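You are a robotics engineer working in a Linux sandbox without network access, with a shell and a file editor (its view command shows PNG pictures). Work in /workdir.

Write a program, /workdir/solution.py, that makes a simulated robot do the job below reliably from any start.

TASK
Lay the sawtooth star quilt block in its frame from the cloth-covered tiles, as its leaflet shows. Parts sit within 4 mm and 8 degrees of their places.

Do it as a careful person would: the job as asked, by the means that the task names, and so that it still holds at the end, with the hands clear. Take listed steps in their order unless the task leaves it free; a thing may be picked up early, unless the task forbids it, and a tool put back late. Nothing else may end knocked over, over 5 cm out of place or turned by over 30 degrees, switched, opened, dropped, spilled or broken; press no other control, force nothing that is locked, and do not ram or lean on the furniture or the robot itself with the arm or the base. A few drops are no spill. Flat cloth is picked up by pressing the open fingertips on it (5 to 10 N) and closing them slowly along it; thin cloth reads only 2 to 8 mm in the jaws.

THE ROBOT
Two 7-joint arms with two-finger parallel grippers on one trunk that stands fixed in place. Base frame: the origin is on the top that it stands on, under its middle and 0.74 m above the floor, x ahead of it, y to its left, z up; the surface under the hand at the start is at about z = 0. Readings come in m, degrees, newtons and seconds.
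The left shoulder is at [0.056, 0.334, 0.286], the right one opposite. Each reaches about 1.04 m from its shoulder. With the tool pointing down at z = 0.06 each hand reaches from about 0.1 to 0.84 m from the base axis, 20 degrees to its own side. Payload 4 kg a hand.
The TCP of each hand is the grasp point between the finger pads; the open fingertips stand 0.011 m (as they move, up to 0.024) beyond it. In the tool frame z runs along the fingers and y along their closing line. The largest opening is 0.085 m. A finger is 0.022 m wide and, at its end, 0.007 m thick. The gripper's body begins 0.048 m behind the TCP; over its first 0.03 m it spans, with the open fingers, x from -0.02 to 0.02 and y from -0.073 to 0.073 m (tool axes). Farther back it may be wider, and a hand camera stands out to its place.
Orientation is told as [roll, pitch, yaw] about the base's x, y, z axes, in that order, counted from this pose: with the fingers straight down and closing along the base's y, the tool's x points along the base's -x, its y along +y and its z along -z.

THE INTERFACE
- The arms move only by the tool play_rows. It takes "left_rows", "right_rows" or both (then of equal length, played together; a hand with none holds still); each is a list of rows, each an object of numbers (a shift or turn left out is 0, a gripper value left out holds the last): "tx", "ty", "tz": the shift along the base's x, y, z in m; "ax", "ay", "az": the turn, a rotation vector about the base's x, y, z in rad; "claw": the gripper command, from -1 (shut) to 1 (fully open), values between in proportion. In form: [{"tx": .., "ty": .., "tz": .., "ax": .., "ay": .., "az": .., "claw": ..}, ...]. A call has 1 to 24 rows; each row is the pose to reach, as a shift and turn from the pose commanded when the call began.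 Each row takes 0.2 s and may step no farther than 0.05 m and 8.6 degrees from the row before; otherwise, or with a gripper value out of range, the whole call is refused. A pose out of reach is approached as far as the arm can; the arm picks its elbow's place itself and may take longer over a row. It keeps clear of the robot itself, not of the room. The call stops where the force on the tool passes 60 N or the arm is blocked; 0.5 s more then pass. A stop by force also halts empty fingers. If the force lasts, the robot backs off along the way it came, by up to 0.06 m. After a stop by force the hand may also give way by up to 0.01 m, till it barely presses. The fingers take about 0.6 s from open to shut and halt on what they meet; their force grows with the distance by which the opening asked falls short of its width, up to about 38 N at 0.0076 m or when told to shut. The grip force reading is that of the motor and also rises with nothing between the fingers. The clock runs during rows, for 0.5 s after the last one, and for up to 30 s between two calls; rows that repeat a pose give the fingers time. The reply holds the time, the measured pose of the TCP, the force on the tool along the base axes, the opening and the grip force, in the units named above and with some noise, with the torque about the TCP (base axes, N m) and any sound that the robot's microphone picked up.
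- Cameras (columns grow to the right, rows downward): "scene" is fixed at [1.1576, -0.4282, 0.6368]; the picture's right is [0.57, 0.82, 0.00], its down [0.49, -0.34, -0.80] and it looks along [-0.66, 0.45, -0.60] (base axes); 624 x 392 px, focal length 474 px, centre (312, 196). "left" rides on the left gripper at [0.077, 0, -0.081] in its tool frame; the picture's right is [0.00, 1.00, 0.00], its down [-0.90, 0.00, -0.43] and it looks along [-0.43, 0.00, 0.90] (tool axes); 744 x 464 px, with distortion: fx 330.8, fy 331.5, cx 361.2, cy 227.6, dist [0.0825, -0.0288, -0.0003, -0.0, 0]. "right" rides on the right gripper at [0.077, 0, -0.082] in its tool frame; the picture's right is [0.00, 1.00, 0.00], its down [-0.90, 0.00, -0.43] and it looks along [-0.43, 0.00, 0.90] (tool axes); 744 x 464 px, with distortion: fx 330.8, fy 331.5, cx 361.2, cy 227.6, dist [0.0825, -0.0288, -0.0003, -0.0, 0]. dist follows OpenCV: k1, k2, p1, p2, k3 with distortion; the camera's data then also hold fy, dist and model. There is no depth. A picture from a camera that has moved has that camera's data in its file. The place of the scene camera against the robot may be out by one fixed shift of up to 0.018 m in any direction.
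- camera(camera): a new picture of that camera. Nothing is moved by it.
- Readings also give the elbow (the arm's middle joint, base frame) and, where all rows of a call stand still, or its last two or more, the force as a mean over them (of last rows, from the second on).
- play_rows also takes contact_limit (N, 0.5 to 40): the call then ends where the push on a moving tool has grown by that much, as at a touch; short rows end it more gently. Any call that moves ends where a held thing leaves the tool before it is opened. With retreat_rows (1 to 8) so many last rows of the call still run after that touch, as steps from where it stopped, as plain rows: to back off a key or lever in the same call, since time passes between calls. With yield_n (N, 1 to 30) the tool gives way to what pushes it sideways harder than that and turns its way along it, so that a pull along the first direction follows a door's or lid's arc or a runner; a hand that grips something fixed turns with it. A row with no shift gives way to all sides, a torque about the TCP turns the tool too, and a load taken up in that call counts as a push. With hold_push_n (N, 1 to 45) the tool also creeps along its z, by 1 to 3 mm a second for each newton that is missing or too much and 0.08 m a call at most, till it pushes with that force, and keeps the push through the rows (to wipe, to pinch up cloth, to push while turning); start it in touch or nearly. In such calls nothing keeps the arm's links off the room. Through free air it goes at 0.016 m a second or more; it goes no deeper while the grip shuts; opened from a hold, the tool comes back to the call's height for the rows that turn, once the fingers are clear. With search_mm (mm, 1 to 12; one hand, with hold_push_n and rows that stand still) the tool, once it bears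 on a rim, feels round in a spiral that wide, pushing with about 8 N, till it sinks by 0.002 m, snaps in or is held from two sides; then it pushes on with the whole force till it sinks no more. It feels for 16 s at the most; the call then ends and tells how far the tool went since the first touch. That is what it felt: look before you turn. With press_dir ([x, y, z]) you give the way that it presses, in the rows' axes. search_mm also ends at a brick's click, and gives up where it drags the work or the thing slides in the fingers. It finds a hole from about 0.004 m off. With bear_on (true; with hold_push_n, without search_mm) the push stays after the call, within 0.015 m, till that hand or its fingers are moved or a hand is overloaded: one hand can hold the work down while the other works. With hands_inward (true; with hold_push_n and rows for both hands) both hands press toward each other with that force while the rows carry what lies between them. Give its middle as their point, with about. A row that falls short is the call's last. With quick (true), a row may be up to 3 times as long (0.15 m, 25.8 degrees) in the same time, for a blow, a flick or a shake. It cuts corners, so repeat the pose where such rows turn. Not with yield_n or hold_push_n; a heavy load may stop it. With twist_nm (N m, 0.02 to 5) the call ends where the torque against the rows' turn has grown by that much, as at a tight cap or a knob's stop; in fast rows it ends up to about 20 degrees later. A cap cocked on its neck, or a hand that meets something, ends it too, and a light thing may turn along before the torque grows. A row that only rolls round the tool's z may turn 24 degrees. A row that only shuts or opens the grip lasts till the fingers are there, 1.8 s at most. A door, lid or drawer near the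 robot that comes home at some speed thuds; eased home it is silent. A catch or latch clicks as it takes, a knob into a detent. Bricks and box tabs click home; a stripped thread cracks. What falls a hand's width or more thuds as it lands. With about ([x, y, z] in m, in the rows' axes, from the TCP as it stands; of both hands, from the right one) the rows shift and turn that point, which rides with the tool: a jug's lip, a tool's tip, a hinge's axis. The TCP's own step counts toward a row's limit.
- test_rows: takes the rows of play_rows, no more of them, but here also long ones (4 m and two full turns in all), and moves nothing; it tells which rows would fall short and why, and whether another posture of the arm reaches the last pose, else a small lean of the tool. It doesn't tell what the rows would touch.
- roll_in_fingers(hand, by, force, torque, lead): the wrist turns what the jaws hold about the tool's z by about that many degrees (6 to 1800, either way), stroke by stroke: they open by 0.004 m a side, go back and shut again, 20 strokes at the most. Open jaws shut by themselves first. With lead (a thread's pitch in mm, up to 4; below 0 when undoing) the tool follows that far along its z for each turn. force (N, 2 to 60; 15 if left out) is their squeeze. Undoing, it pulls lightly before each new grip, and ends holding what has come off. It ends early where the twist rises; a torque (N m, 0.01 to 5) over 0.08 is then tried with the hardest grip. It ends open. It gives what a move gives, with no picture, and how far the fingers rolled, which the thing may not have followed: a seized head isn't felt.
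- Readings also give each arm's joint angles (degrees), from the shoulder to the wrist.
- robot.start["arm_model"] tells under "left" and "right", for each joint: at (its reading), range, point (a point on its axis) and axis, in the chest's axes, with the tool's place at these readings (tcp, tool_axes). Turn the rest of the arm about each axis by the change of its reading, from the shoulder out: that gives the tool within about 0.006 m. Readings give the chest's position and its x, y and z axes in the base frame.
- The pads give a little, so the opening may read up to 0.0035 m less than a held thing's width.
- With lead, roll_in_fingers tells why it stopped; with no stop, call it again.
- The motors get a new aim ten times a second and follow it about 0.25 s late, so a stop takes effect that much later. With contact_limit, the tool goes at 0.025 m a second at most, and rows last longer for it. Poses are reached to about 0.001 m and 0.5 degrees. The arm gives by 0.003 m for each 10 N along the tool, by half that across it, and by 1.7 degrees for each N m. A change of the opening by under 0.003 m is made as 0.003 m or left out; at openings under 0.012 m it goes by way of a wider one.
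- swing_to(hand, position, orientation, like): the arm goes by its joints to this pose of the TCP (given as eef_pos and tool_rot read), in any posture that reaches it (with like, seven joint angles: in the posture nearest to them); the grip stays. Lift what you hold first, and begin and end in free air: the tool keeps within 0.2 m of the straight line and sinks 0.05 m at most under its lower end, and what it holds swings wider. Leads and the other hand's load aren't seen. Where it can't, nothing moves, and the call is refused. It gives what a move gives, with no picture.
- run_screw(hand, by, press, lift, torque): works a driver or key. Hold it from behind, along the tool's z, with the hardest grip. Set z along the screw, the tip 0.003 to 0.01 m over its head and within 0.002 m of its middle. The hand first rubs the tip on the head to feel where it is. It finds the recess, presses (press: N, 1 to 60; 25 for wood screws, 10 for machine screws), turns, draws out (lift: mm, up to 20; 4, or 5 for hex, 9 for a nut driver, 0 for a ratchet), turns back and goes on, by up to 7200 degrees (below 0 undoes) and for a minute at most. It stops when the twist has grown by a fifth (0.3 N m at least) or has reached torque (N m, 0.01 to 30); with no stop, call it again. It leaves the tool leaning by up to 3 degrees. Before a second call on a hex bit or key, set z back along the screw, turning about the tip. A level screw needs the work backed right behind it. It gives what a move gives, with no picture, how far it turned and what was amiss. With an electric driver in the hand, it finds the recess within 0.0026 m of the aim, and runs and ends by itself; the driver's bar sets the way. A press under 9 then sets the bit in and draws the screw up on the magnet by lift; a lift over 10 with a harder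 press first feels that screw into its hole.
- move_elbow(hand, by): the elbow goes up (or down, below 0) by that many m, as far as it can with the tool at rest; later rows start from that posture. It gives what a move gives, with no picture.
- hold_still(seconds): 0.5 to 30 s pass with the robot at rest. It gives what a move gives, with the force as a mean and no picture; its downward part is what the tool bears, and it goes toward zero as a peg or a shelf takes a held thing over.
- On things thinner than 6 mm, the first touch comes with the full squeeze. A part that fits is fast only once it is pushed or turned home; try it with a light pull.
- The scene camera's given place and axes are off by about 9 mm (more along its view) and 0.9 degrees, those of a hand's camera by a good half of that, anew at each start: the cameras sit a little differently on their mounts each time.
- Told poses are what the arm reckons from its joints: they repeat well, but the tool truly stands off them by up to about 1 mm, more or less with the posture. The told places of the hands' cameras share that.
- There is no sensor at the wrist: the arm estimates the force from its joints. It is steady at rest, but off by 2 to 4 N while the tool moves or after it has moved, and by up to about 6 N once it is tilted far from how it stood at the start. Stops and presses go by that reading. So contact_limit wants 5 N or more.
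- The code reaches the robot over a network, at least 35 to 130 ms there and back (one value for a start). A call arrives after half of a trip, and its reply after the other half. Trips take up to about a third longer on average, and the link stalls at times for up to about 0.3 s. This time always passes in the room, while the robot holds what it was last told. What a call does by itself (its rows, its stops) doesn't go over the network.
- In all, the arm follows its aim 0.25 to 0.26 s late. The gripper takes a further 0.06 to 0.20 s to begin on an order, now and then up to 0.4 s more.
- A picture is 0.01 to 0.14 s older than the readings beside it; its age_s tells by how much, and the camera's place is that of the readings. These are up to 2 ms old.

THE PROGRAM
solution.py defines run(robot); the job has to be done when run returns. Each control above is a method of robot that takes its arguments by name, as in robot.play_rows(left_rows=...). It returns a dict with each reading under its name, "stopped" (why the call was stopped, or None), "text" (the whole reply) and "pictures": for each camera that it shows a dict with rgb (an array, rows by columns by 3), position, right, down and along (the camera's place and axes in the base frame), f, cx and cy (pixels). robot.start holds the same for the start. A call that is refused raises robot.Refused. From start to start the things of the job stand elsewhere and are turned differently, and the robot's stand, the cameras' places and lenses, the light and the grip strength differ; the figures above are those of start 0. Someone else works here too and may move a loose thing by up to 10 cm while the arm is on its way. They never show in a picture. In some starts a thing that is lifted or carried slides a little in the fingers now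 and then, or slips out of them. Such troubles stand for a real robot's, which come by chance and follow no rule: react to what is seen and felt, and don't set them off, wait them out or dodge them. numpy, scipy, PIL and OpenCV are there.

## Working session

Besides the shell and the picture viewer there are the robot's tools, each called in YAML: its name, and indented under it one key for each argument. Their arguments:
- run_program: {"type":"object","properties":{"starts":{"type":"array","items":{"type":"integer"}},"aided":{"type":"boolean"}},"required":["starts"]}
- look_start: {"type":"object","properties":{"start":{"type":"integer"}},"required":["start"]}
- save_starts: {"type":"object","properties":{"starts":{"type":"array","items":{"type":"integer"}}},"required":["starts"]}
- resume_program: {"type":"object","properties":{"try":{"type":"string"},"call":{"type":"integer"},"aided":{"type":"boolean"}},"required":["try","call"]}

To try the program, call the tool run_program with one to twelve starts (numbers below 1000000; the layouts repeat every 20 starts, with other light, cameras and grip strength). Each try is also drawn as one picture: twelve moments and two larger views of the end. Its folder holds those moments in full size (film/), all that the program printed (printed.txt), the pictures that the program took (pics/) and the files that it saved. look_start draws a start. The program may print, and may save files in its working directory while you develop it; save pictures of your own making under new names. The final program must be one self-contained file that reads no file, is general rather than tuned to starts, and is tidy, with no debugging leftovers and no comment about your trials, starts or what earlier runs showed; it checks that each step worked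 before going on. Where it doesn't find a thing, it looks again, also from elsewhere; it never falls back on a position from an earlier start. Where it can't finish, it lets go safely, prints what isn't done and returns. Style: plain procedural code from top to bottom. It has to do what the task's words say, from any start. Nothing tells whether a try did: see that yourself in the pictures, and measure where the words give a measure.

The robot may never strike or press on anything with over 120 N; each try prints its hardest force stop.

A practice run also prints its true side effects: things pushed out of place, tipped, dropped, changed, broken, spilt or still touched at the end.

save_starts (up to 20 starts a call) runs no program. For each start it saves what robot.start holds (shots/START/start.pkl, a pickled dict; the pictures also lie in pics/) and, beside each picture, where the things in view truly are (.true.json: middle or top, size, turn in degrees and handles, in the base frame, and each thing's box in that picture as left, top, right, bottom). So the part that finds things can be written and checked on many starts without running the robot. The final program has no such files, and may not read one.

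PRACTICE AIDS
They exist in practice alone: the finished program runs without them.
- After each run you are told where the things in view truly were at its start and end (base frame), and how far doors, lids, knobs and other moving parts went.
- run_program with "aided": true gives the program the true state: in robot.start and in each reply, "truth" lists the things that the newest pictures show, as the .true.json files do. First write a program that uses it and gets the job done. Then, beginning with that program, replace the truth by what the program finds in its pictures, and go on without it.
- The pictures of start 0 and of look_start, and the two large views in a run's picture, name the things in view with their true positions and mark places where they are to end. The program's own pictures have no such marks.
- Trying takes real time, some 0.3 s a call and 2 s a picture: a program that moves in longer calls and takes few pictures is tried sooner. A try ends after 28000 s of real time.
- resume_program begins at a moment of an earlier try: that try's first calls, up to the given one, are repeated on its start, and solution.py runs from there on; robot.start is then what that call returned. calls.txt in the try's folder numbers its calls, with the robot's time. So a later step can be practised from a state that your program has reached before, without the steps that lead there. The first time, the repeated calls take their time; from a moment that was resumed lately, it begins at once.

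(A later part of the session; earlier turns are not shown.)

View /workdir/v/sc1.png

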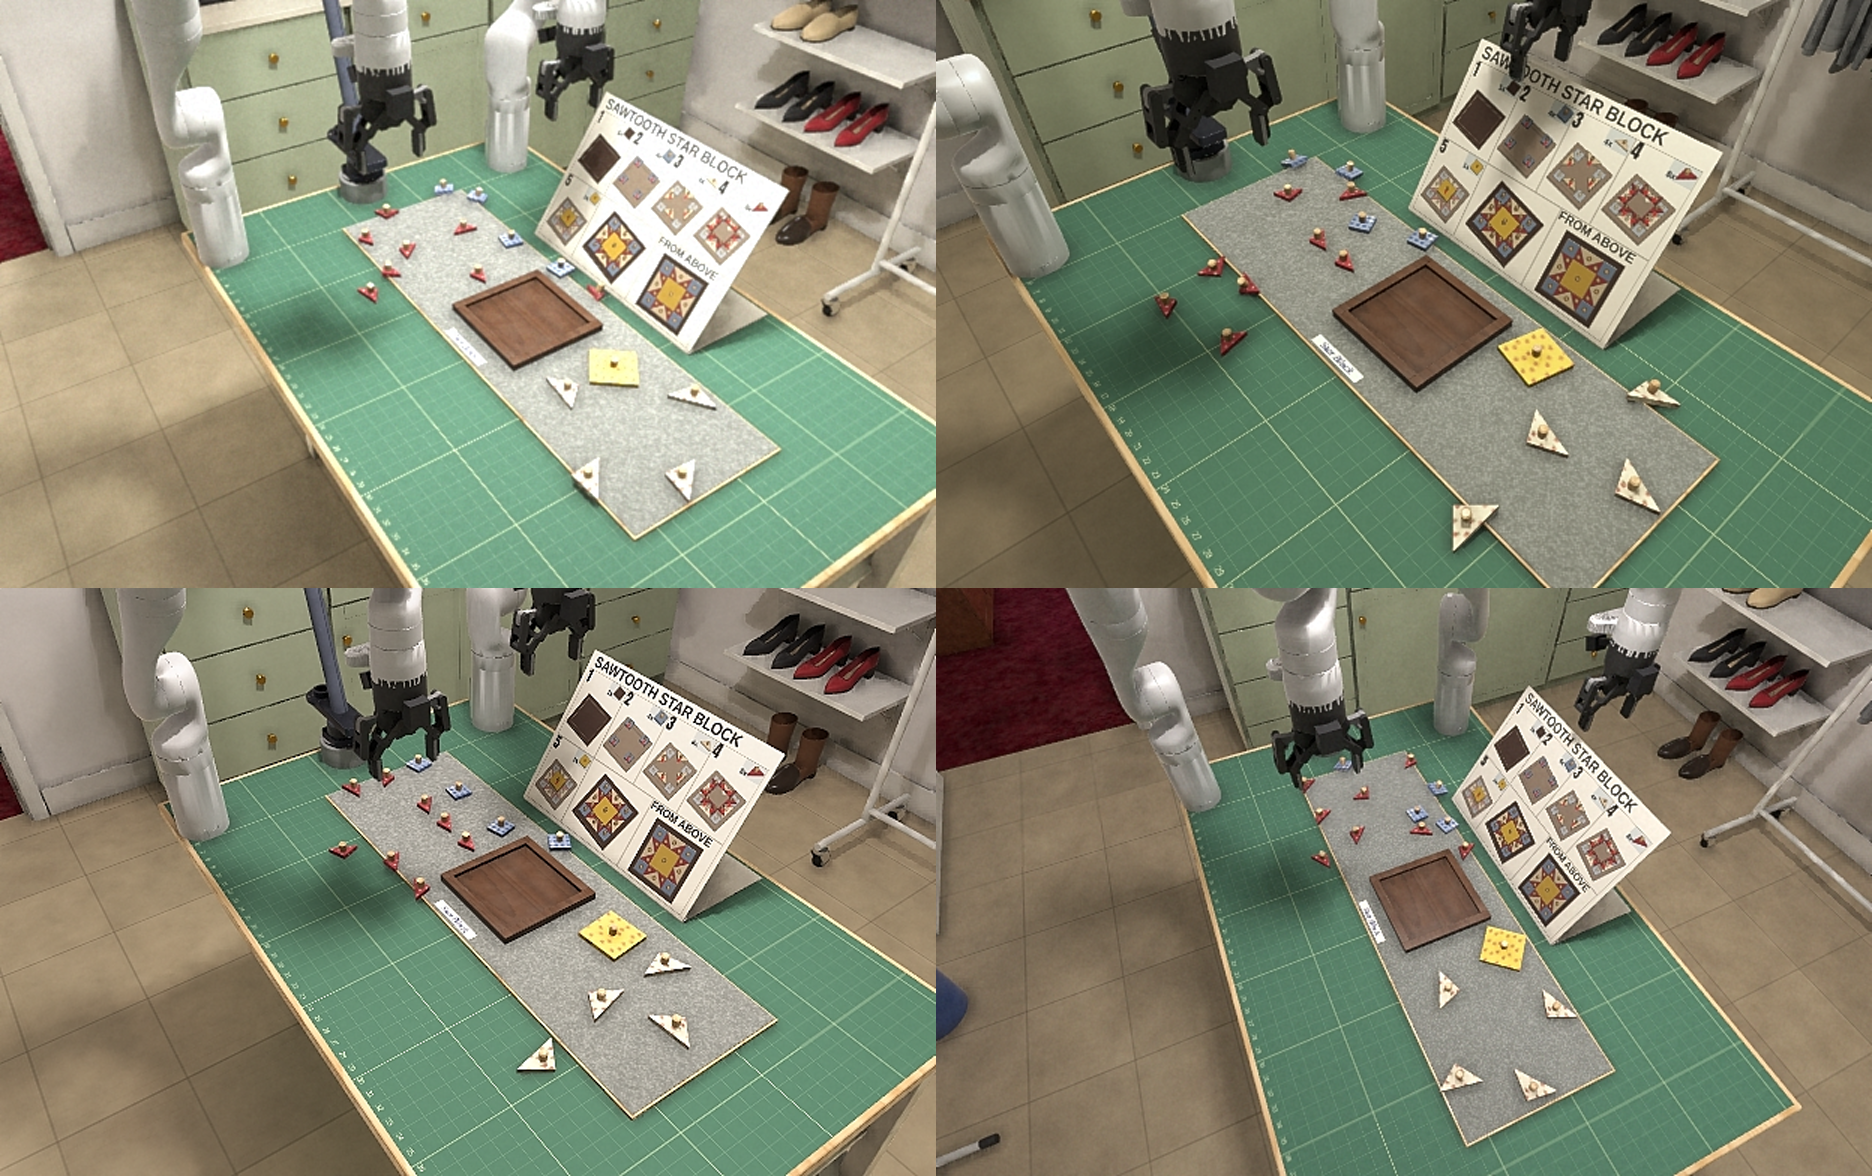

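View /workdir/v/sc2.png

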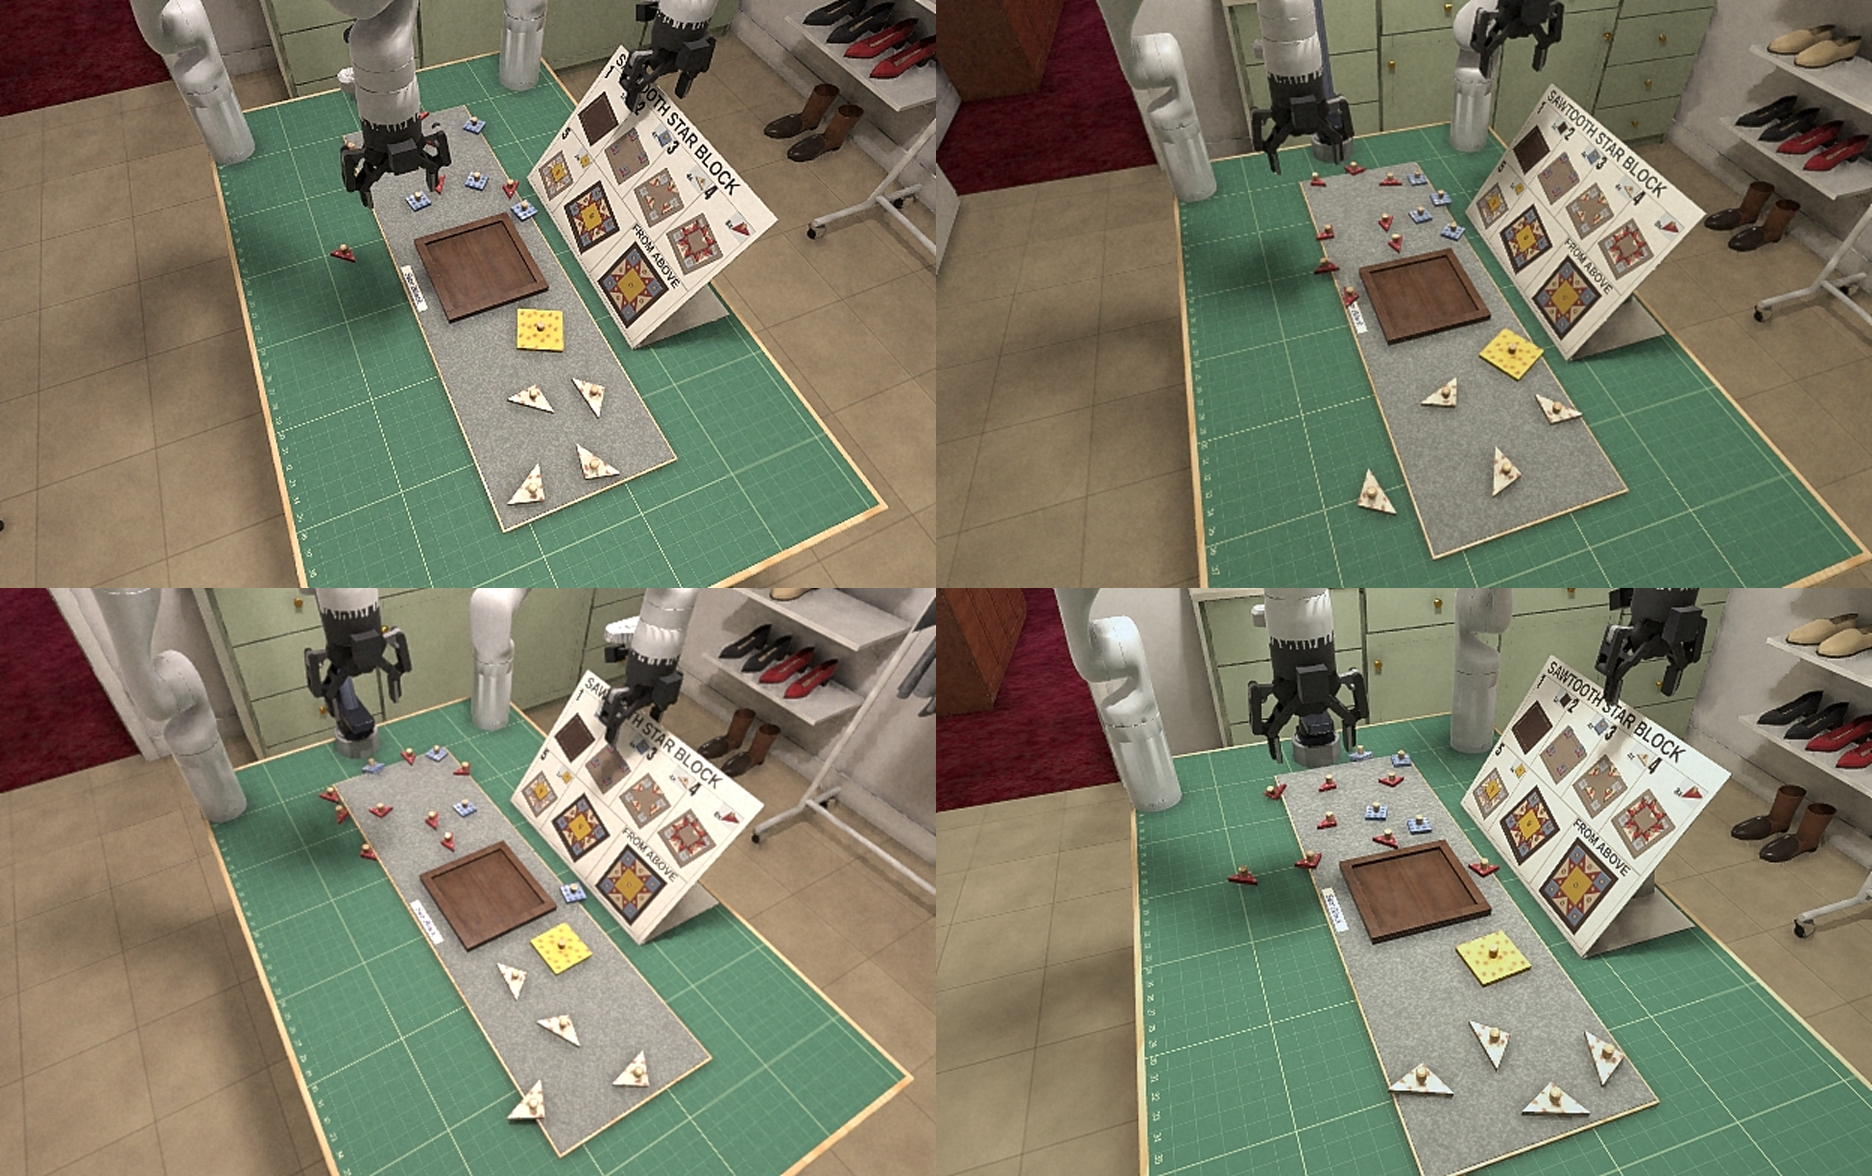

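View /workdir/v/sc3.png

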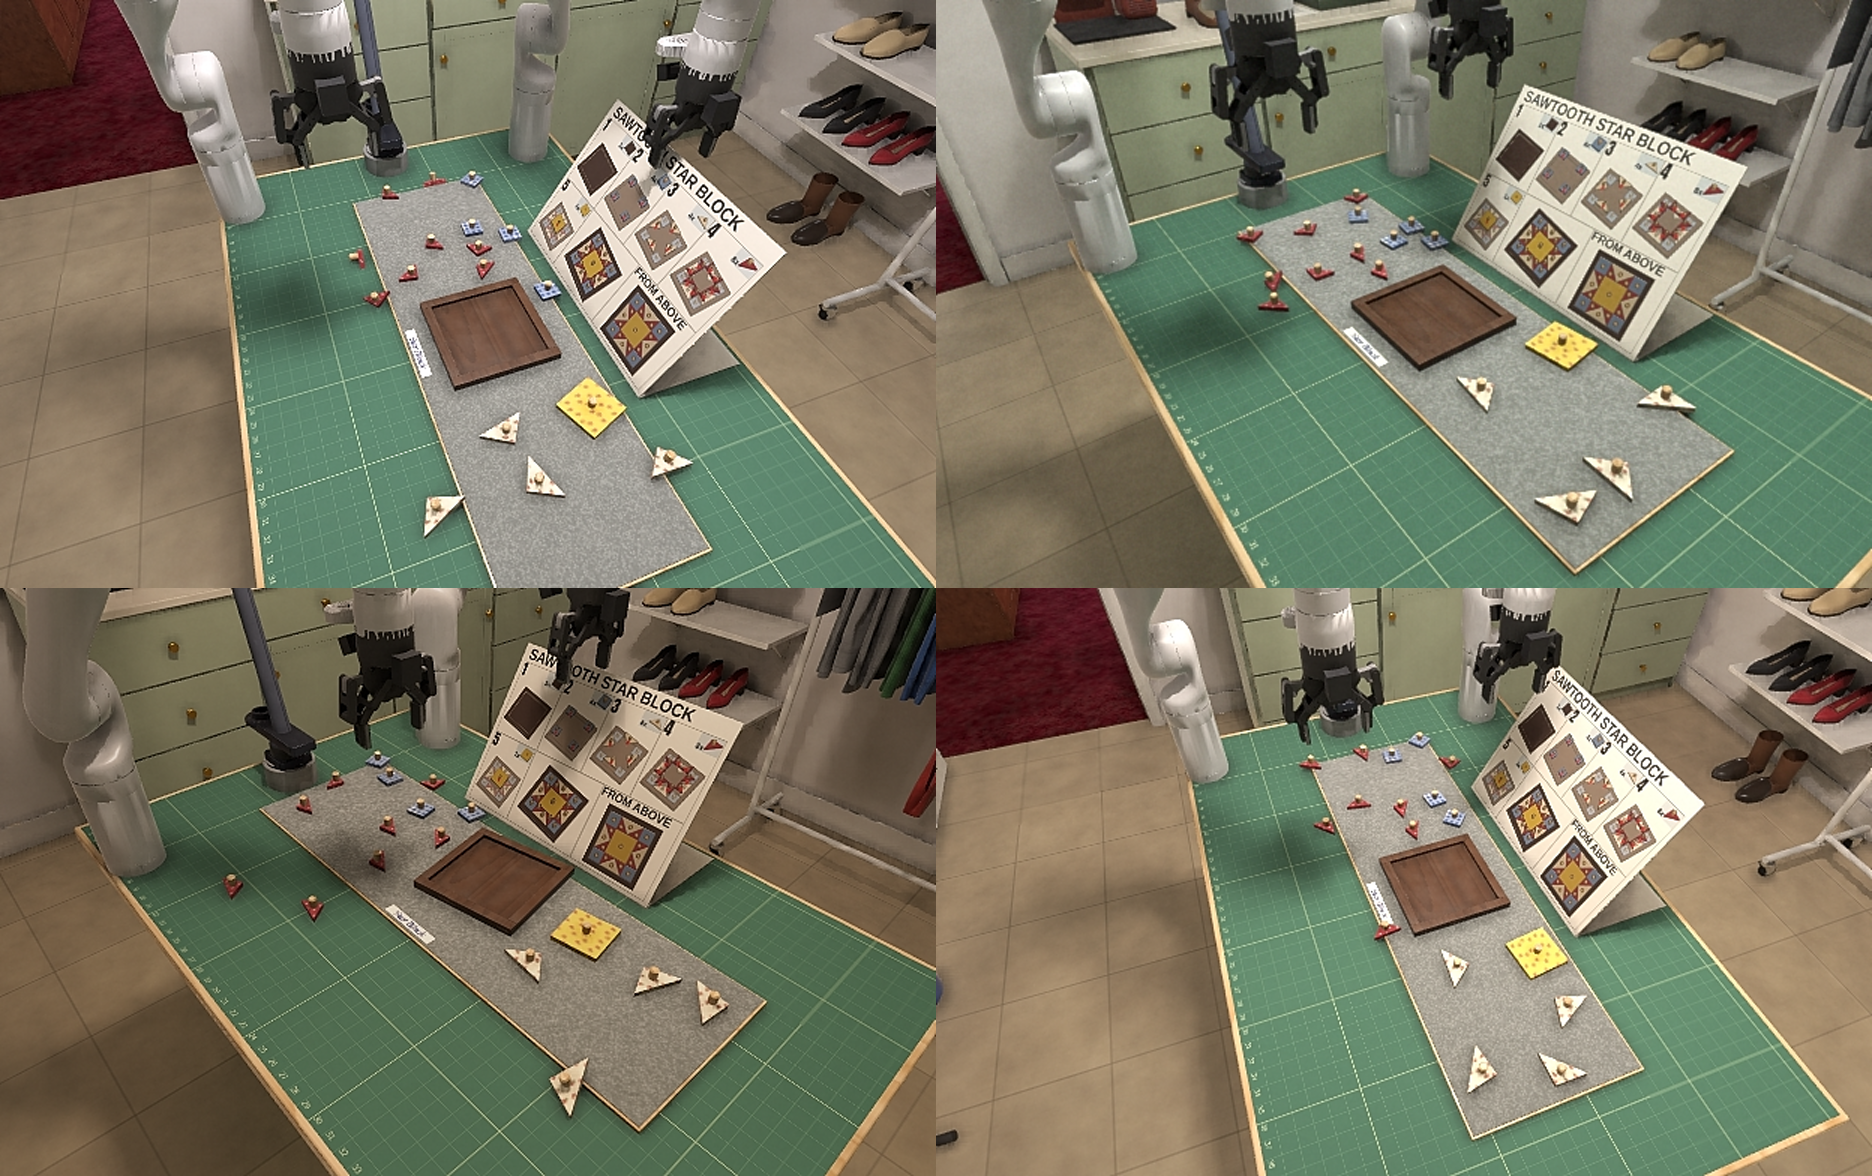

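View /workdir/v/sc4.png

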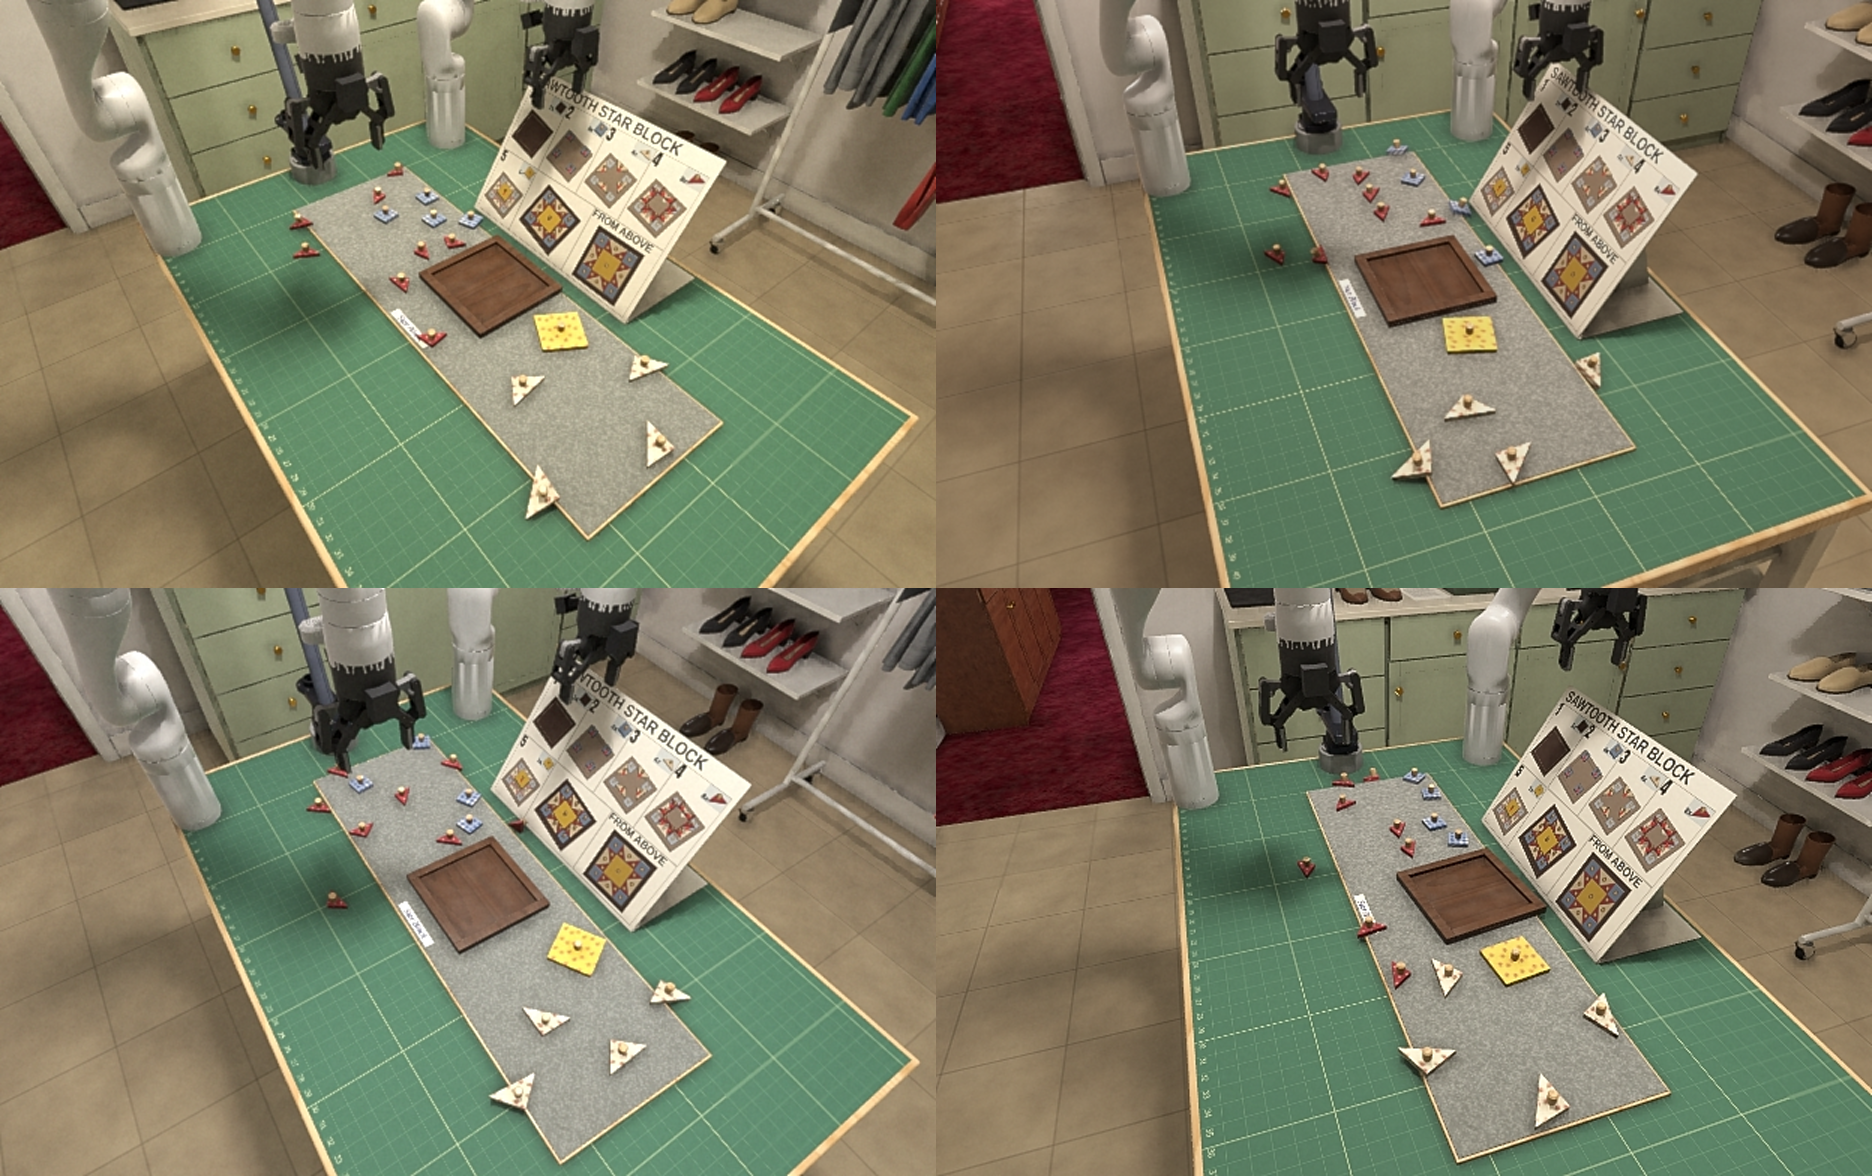

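```bash
cd /workdir; python3 -c "
import pickle,json,numpy as np
for i in range(20):
    s=pickle.load(open(f'shots/{i}/start.pkl','rb'))
    p=s['pictures']
    print(i,s['left_eef_pos'],s['left_tool_rot'],s['right_eef_pos'],s['right_tool_rot'],s['chest position'],s['chest axes'][0], p['right']['f'],p['right']['cx'],p['right']['cy'],p['right']['dist'][:2],p['right']['rgb'].shape, p['right']['model'], p['scene'].get('model'))
    print('    ',s['right_joint angles'],s['left_joint angles'], s['arm_model']['right']['point'][:2])
"; grep -h leaflet truths.txt; python3 -c "
import json
for t in json.load(open('/workdir/shots/8/pics/000_scene.true.json'))['things']:
    if 'tile' not in t['name']: print(t)"
```

```text
0 [0.3965, 0.2333, 0.3118] [0.0, 0.0, 0.1] [0.4529, -0.078, 0.3398] [0.0, 0.0, 0.0] [0.0, 0.0, 0.2857] [1.0, 0.0004, 0.0] 330.8 361.2 227.6 [ 0.0825 -0.0288] (464, 744, 3) radial None
     [20.7, 22.7, -18.5, 73.2, 7.0, 85.2, 141.5] [-42.9, 30.6, -90.4, 97.3, 30.8, 83.9, 128.7] [[0.06, -0.33, -0.1283], [0.0619, -0.335, 0.0]]
1 [0.483, 0.3233, 0.3325] [-0.3, -0.2, 0.1] [0.4409, -0.1311, 0.3115] [-0.1, 0.1, 0.1] [-0.0002, -0.0, 0.2858] [1.0, 0.0004, 0.0] 330.8 361.2 227.6 [ 0.0825 -0.0288] (464, 744, 3) radial None
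     [1.2, 21.1, -38.0, 84.4, 13.0, 79.1, 140.3] [-43.7, 33.9, -78.0, 82.1, 32.9, 89.7, 148.0] [[0.06, -0.33, -0.1283], [0.0601, -0.3354, 0.0]]
2 [0.3982, 0.2303, 0.3455] [0.0, 0.1, 0.1] [0.4469, -0.1081, 0.3224] [0.0, 0.0, 0.0] [0.0, -0.0, 0.2857] [1.0, 0.0, 0.0] 330.8 361.2 227.6 [ 0.0825 -0.0288] (464, 744, 3) radial None
     [9.6, 21.6, -30.0, 79.9, 10.7, 81.3, 140.5] [-41.2, 34.4, -97.3, 91.7, 34.1, 92.8, 124.1] [[0.06, -0.33, -0.1283], [0.0609, -0.3353, 0.0]]
3 [0.46, 0.2895, 0.2806] [0.0, 0.0, 0.0] [0.4426, -0.1245, 0.2928] [0.0, 0.0, 0.0] [0.0, 0.0001, 0.286] [1.0, 0.0, 0.0] 330.8 361.2 227.6 [ 0.0825 -0.0288] (464, 744, 3) radial None
     [3.8, 21.9, -35.2, 86.3, 12.8, 75.9, 139.8] [-40.6, 30.6, -72.0, 93.2, 29.6, 78.2, 144.5] [[0.06, -0.33, -0.1283], [0.0604, -0.3354, 0.0]]
4 [0.4065, 0.2143, 0.3026] [0.1, 0.1, 0.1] [0.4344, -0.1507, 0.3299] [0.0, 0.0, 0.0] [-0.0002, -0.0002, 0.2859] [1.0, 0.0, 0.0] 330.8 361.2 227.6 [ 0.0825 -0.0288] (464, 744, 3) radial None
     [-5.4, 19.5, -43.6, 84.3, 13.4, 81.5, 141.4] [-36.7, 29.6, -83.8, 96.2, 29.7, 81.7, 128.9] [[0.06, -0.33, -0.1283], [0.0595, -0.3354, 0.0]]
5 [0.5028, 0.3084, 0.3013] [0.0, 0.0, 0.0] [0.4373, -0.1429, 0.3158] [0.0, 0.0, 0.1] [0.0002, -0.0001, 0.2856] [1.0, 0.0004, 0.0] 330.8 361.2 227.6 [ 0.0825 -0.0288] (464, 744, 3) radial None
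     [-0.6, 19.6, -37.8, 85.5, 12.1, 79.0, 142.1] [-33.5, 29.8, -59.2, 82.9, 25.5, 81.6, 154.0] [[0.06, -0.33, -0.1283], [0.0599, -0.3354, 0.0]]
6 [0.425, 0.1747, 0.3364] [0.0, 0.0, -0.1] [0.4469, -0.1109, 0.2638] [-0.1, -0.1, -0.1] [0.0, -0.0, 0.2857] [1.0, 0.0, 0.0] 330.8 361.2 227.6 [ 0.0825 -0.0288] (464, 744, 3) radial None
     [8.3, 23.8, -31.1, 88.2, 12.8, 71.5, 138.6] [-8.0, 15.9, -41.0, 86.6, 10.5, 81.4, 146.5] [[0.06, -0.33, -0.1283], [0.0608, -0.3353, 0.0]]
7 [0.4759, 0.4086, 0.293] [0.0, -0.1, 0.1] [0.4475, -0.1075, 0.3283] [0.1, -0.1, 0.0] [0.0001, -0.0, 0.2858] [1.0, 0.0, 0.0] 330.8 361.2 227.6 [ 0.0825 -0.0288] (464, 744, 3) radial None
     [11.0, 21.2, -27.9, 79.0, 9.8, 82.1, 141.4] [36.9, 29.3, 75.1, 91.0, -28.6, 81.8, -139.6] [[0.06, -0.33, -0.1283], [0.061, -0.3353, 0.0]]
8 [0.4919, 0.3587, 0.2502] [0.1, -0.1, 0.0] [0.5357, -0.0902, 0.2461] [0.0, 0.0, 0.0] [-0.0001, 0.0001, 0.2859] [1.0, 0.0, 0.0] 330.8 361.2 227.6 [ 0.0825 -0.0288] (464, 744, 3) radial None
     [11.0, 36.2, -29.1, 71.5, 17.2, 76.5, 140.7] [-43.7, 33.7, -64.5, 91.6, 31.4, 74.8, 154.4] [[0.06, -0.33, -0.1283], [0.061, -0.3353, 0.0]]
9 [0.3964, 0.2337, 0.3382] [-0.2, 0.0, 0.0] [0.4427, -0.124, 0.2582] [0.0, -0.1, 0.1] [0.0001, 0.0, 0.2858] [1.0, 0.0, 0.0] 330.8 361.2 227.6 [ 0.0825 -0.0288] (464, 744, 3) radial None
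     [2.7, 24.0, -37.0, 90.7, 15.1, 70.3, 137.7] [131.8, -34.5, 77.9, 96.5, 33.5, 91.3, 124.5] [[0.06, -0.33, -0.1283], [0.0603, -0.3354, 0.0]]
10 [0.5103, 0.3323, 0.2476] [0.0, 0.0, 0.0] [0.3671, -0.0834, 0.3482] [-0.1, 0.1, 0.1] [-0.0, 0.0001, 0.2858] [1.0, 0.0004, 0.0] 330.8 361.2 227.6 [ 0.0825 -0.0288] (464, 744, 3) radial None
     [27.1, 12.0, -14.6, 85.8, 3.1, 82.7, 138.3] [-39.4, 38.2, -67.7, 88.4, 35.8, 77.7, 148.2] [[0.06, -0.33, -0.1283], [0.0625, -0.3348, 0.0]]
11 [0.5144, 0.359, 0.2933] [0.0, -0.1, 0.0] [0.4513, -0.088, 0.2579] [0.0, 0.0, 0.0] [-0.0, -0.0002, 0.2857] [1.0, 0.0004, 0.0] 330.8 361.2 227.6 [ 0.0825 -0.0288] (464, 744, 3) radial None
     [11.2, 26.2, -31.0, 85.9, 13.9, 71.7, 136.0] [36.8, 30.9, 67.0, 84.7, -28.5, 82.9, -149.3] [[0.06, -0.33, -0.1283], [0.061, -0.3353, 0.0]]
12 [0.5049, 0.3718, 0.2566] [0.0, 0.0, 0.0] [0.4371, -0.1436, 0.333] [0.0, 0.0, 0.0] [0.0, -0.0002, 0.2857] [1.0, 0.0004, 0.0] 330.8 361.2 227.6 [ 0.0825 -0.0288] (464, 744, 3) radial None
     [-2.1, 19.5, -40.3, 82.9, 12.6, 82.2, 141.7] [32.7, 29.0, 59.2, 90.9, -25.5, 74.8, -149.8] [[0.06, -0.33, -0.1283], [0.0598, -0.3354, 0.0]]
13 [0.4166, 0.1954, 0.3074] [0.0, 0.0, 0.0] [0.4375, -0.1417, 0.3174] [0.0, 0.0, 0.0] [0.0, -0.0001, 0.2859] [1.0, 0.0, 0.0] 330.8 361.2 227.6 [ 0.0825 -0.0288] (464, 744, 3) radial None
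     [-2.7, 20.5, -41.7, 84.9, 13.7, 79.8, 140.4] [-0.4, 12.4, -25.9, 93.9, 5.6, 75.0, 153.5] [[0.06, -0.33, -0.1283], [0.0597, -0.3354, 0.0]]
14 [0.4612, 0.2889, 0.2921] [0.0, -0.2, 0.2] [0.3752, -0.0168, 0.2549] [0.1, 0.1, 0.0] [-0.0001, -0.0001, 0.2857] [1.0, 0.0004, 0.0] 330.8 361.2 227.6 [ 0.0825 -0.0288] (464, 744, 3) radial None
     [42.4, 21.2, -3.0, 90.1, 1.0, 68.8, 134.4] [-37.9, 26.2, -64.9, 91.6, 24.2, 77.6, 149.8] [[0.06, -0.33, -0.1283], [0.0636, -0.334, 0.0]]
15 [0.4086, 0.2113, 0.2894] [0.0, 0.0, 0.0] [0.4464, -0.109, 0.3135] [0.0, 0.0, 0.1] [-0.0, 0.0001, 0.2858] [1.0, 0.0004, 0.0] 330.8 361.2 227.6 [ 0.0825 -0.0288] (464, 744, 3) radial None
     [8.0, 22.1, -32.3, 81.3, 11.8, 79.9, 139.7] [-14.7, 13.5, -41.2, 98.2, 9.3, 71.8, 151.3] [[0.06, -0.33, -0.1283], [0.0607, -0.3353, 0.0]]
16 [0.4621, 0.286, 0.282] [0.0, 0.0, 0.0] [0.4474, -0.1064, 0.3062] [0.0, 0.0, 0.0] [-0.0002, -0.0, 0.286] [1.0, 0.0, 0.0] 330.8 361.2 227.6 [ 0.0825 -0.0288] (464, 744, 3) radial None
     [8.1, 22.7, -32.5, 81.9, 12.2, 78.9, 139.0] [-11.9, 16.4, -23.6, 93.4, 6.8, 71.6, 167.0] [[0.06, -0.33, -0.1283], [0.0608, -0.3353, 0.0]]
17 [0.4584, 0.2914, 0.2763] [-0.1, 0.0, 0.0] [0.452, -0.0835, 0.3259] [0.0, 0.0, 0.1] [0.0001, -0.0, 0.2857] [1.0, 0.0004, 0.0] 330.8 361.2 227.6 [ 0.0825 -0.0288] (464, 744, 3) radial None
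     [18.3, 22.7, -21.2, 76.2, 8.1, 82.6, 141.0] [-41.4, 31.3, -73.2, 94.0, 30.5, 77.9, 143.7] [[0.06, -0.33, -0.1283], [0.0617, -0.3351, 0.0]]
18 [0.4625, 0.2847, 0.2968] [0.0, 0.0, 0.0] [0.4519, -0.0838, 0.321] [0.1, 0.0, 0.1] [0.0001, -0.0002, 0.2858] [1.0, 0.0004, 0.0] 330.8 361.2 227.6 [ 0.0825 -0.0288] (464, 744, 3) radial None
     [19.4, 22.4, -19.2, 77.1, 7.2, 81.5, 141.8] [-38.5, 28.2, -68.8, 90.5, 26.6, 79.7, 147.2] [[0.06, -0.33, -0.1283], [0.0618, -0.3351, 0.0]]
19 [0.4411, 0.3181, 0.3473] [0.0, -0.1, 0.0] [0.4405, -0.131, 0.2749] [0.0, 0.0, 0.0] [0.0, -0.0001, 0.2857] [1.0, 0.0, 0.0] 330.8 361.2 227.6 [ 0.0825 -0.0288] (464, 744, 3) radial None
     [1.5, 22.5, -37.3, 89.5, 14.0, 72.8, 139.2] [-49.7, 25.4, -77.5, 87.0, 24.8, 87.3, 152.2] [[0.06, -0.33, -0.1283], [0.0601, -0.3354, 0.0]]
    star block leaflet [0.576, 0.304] 0.0  [0.0, 0.265] 
{'name': 'block frame', 'centre': [0.54, 0.035, 0.016], 'size': [0.185, 0.185, 0.015], 'yaw': 0.0, 'tilt': 0, 'foot_top_z': [0.008, 0.023], 'box': [276, 141, 366, 216]}
{'name': 'star block leaflet', 'centre': [0.576, 0.304, 0.133], 'size': [0.42, 0.193, 0.265], 'yaw': 0.0, 'tilt': 0, 'foot_top_z': [0.0, 0.265], 'box': [351, 30, 519, 233]}
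{'name': 'star block project board', 'centre': [0.54, 0.035, 0.004], 'size': [0.86, 0.28, 0.008], 'yaw': 0.0, 'tilt': 0, 'foot_top_z': [0.0, 0.008], 'box': [229, 70, 451, 356]}
```

```bash
cd /workdir; cat > base.py <<'EOF'
import numpy as np, cv2, pickle, time
from scipy.spatial.transform import Rotation as Rot
R0=np.diag([-1.,1.,-1.])
def rpy2R(r): return Rot.from_euler('xyz',r,degrees=True).as_matrix()@R0
class Arm:
    def __init__(s,robot,h):
        s.robot=robot; s.h=h; st=robot.start
        s.p=np.array(st[h+'_eef_pos']); s.R=rpy2R(st[h+'_tool_rot']); s.last=st
    def go(s,p,R=None,claw=None,step=0.045,**kw):
        p=np.array(p,float); R=s.R if R is None else R
        rv=Rot.from_matrix(R@s.R.T).as_rotvec(); d=p-s.p
        n=max(1,int(np.ceil(max(np.linalg.norm(d)/step,np.degrees(np.linalg.norm(rv))/8))))
        while n>0:
            k=min(n,24); f=k/n
            rows=[]
            for i in range(1,k+1):
                t=i/n
                r=dict(tx=d[0]*t,ty=d[1]*t,tz=d[2]*t,ax=rv[0]*t,ay=rv[1]*t,az=rv[2]*t)
                r={a:float(b) for a,b in r.items()}
                if claw is not None: r['claw']=claw
                rows.append(r)
            s.last=s.robot.play_rows(**{s.h+'_rows':rows},**kw)
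            s.p=s.p+d*f; s.R=Rot.from_rotvec(rv*f).as_matrix()@s.R
            d=d*(1-f); rv=rv*(1-f); n-=k
        return s.last
EOF
cat base.py > solution.py; cat >> solution.py <<'EOF'
def run(robot):
    a=Arm(robot,'right'); l=Arm(robot,'left')
    shots=[]
    def shot(tag,h='right'):
        r=robot.camera(camera=h); shots.append((tag,r)); print(tag,r['text'][:300])
        cv2.imwrite(f'x_{tag}.png',r['pictures'][h]['rgb'][...,::-1])
    r=l.go(l.p+[0,0,0.1]); print(r['text'],list(r['pictures']),r.keys())
    r=l.go([0.3,0.45,0.42])
    r=a.go([0.56,0.0,0.25],rpy2R([0,0,90])); print(r['text'])
    r=a.go([0.56,0.05,0.2],rpy2R([0,-35,90])); print(r['text'])
    shot('leaf')
    a.go([0.47,0.12,0.19]); shot('leaf1')
    a.go([0.67,0.12,0.19]); shot('leaf2')
    a.go([0.56,0.0,0.2],rpy2R([0,0,90]))
    a.go([0.56,0.035,0.12],rpy2R([0,0,0])); shot('frame')
    a.go([0.715,0.04,0.08]); shot('big')
    a.go([0.329,0.042,0.1]); a.go([0.329,0.042,0.06]); shot('small')
    r=a.go([0.329,0.042,0.07],claw=-0.3); r=a.go(a.p,claw=-0.3);r=a.go(a.p,claw=-0.3); print(r['text']); shot('small2')
    r=a.go([0.329,0.042,0.07],claw=-1); r=a.go(a.p,claw=-1);r=a.go(a.p,claw=-1); print(r['text']); shot('small3')
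    print(r.get('truth'))
    for x,y in [(0.95,0.06),(0.94,0.15),(0.88,0.2),(0.05,0.08),(0.08,0.178),(0.1,0),(0.75,0.1)]:
      for arm in (a,l):
        d=np.array([x,y,0.04])-arm.p
        t=robot.test_rows(**{arm.h+'_rows':[dict(tx=d[0],ty=d[1],tz=0.0),dict(tx=d[0],ty=d[1],tz=d[2])]})
        print(x,y,arm.h,t['text'], [k for k in t])
    pickle.dump(shots,open('x_shots.pkl','wb'))
EOF
```

```text
(no output)
```

run_program:
  starts: [0]
  aided: true

```text
start 0: the program ran to its end; ended at 29 s after 39 calls; force stops 0; side effects: none; picture: runs/002_start0/film.png
truly, at the start (base frame, m): block frame middle [0.54, 0.035, 0.016], turned 0.0 degrees; large square tile middle [0.715, 0.09, 0.021], turned 6.0 degrees; small square tile middle [0.265, 0.119, 0.021], turned 36.0 degrees; large triangle tile middle [0.715, -0.012, 0.021], turned -6.0 degrees; small triangle tile middle [0.081, 0.178, 0.017], turned 177.0 degrees; small triangle tile middle [0.226, -0.135, 0.013], turned 27.0 degrees; small square tile middle [0.179, 0.187, 0.018], turned -22.0 degrees; large triangle tile middle [0.861, -0.043, 0.021], turned -126.0 degrees; small triangle tile middle [0.261, 0.042, 0.021], turned 7.0 degrees; small triangle tile middle [0.472, -0.093, 0.021], turned -12.0 degrees; small square tile middle [0.326, 0.131, 0.021], turned -11.0 degrees; large triangle tile middle [0.882, 0.059, 0.021], turned 161.0 degrees; small triangle tile middle [0.329, 0.042, 0.021], turned 14.0 degrees; small triangle tile middle [0.379, -0.112, 0.019], turned 146.0 degrees; small square tile middle [0.409, 0.136, 0.021], turned 148.0 degrees; large triangle tile middle [0.85, 0.126, 0.021], turned -3.0 degrees
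truly, at the end (base frame, m): block frame middle [0.54, 0.035, 0.016], turned 0.0 degrees; large square tile middle [0.715, 0.09, 0.021], turned 6.0 degrees; small square tile middle [0.265, 0.119, 0.021], turned 36.0 degrees; large triangle tile middle [0.715, -0.012, 0.021], turned -6.0 degrees; small triangle tile middle [0.081, 0.178, 0.017], turned 177.0 degrees; small triangle tile middle [0.226, -0.135, 0.013], turned 27.0 degrees; small square tile middle [0.179, 0.187, 0.018], turned -22.0 degrees; large triangle tile middle [0.861, -0.043, 0.021], turned -126.0 degrees; small triangle tile middle [0.261, 0.042, 0.021], turned 7.0 degrees; small triangle tile middle [0.472, -0.093, 0.021], turned -12.0 degrees; small square tile middle [0.326, 0.131, 0.021], turned -11.0 degrees; large triangle tile middle [0.882, 0.059, 0.021], turned 161.0 degrees; small triangle tile middle [0.329, 0.042, 0.021], turned 14.0 degrees; small triangle tile middle [0.379, -0.112, 0.019], turned 146.0 degrees; small square tile middle [0.409, 0.136, 0.021], turned 148.0 degrees; large triangle tile middle [0.85, 0.126, 0.021], turned -3.0 degrees
w 1: joint 4 at its end (1 is at the shoulder); short by 0.169 m and 0.0 degrees; no clear posture reaches the last pose from here) ['stopped', 'text', 'right hand would fall short', 'truth', 'pictures']
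0.88 0.2 left left hand would fall short: row 1, 2 (row 1: joint 6, 7 at its end (1 is at the shoulder); short by 0.264 m and 0.0 degrees; no clear posture reaches the last pose from here; it does with the tool turned by [0.0, -30.0, 0.0] degrees about the base axes) ['stopped', 'text', 'left hand would fall short', 'truth', 'pictures']
0.05 0.08 right right hand would fall short: row 1, 2 (row 1: the arm would meet the robot's body; short by 0.088 m and 0.0 degrees; no clear posture reaches the last pose from here; it does with the tool turned by [-14.0, 6.0, 0.0] degrees about the base axes) ['stopped', 'text', 'right hand would fall short', 'truth', 'pictures']
0.05 0.08 left left hand would fall short: row 2 (row 2: the arm would meet the robot's body; short by 0.021 m and 0.0 degrees; no clear posture reaches the last pose from here) ['stopped', 'text', 'left hand would fall short', 'truth', 'pictures']
0.08 0.178 right every row is in reach ['stopped', 'text', 'every row is in reach', 'truth', 'pictures']
0.08 0.178 left left hand would fall short: row 2 (row 2: joint 4 at its end (1 is at the shoulder); short by 0.117 m and 0.0 degrees; no clear posture reaches the last pose from here; it does with the tool turned by [15.0, 0.0, 0.0] degrees about the base axes) ['stopped', 'text', 'left hand would fall short', 'truth', 'pictures']
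0.1 0 right right hand would fall short: row 1, 2 (row 1: the arm would meet the robot's body; short by 0.074 m and 0.0 degrees; no clear posture reaches the last pose from here) ['stopped', 'text', 'right hand would fall short', 'truth', 'pictures']
0.1 0 left left hand would fall short: row 2 (row 2: the arm would meet the robot's body; short by 0.019 m and 0.0 degrees; no clear posture reaches the last pose from here; it does with the tool turned by [-15.0, 0.0, 0.0] degrees about the base axes) ['stopped', 'text', 'left hand would fall short', 'truth', 'pictures']
0.75 0.1 right every row is in reach ['stopped', 'text', 'every row is in reach', 'truth', 'pictures']
0.75 0.1 left left hand would fall short: row 1, 2 (row 1: joint 6 at its end (1 is at the shoulder); short by 0.163 m and 0.0 degrees; another posture of the arm reaches the last pose) ['stopped', 'text', 'left hand would fall short', 'truth', 'pictures']
```

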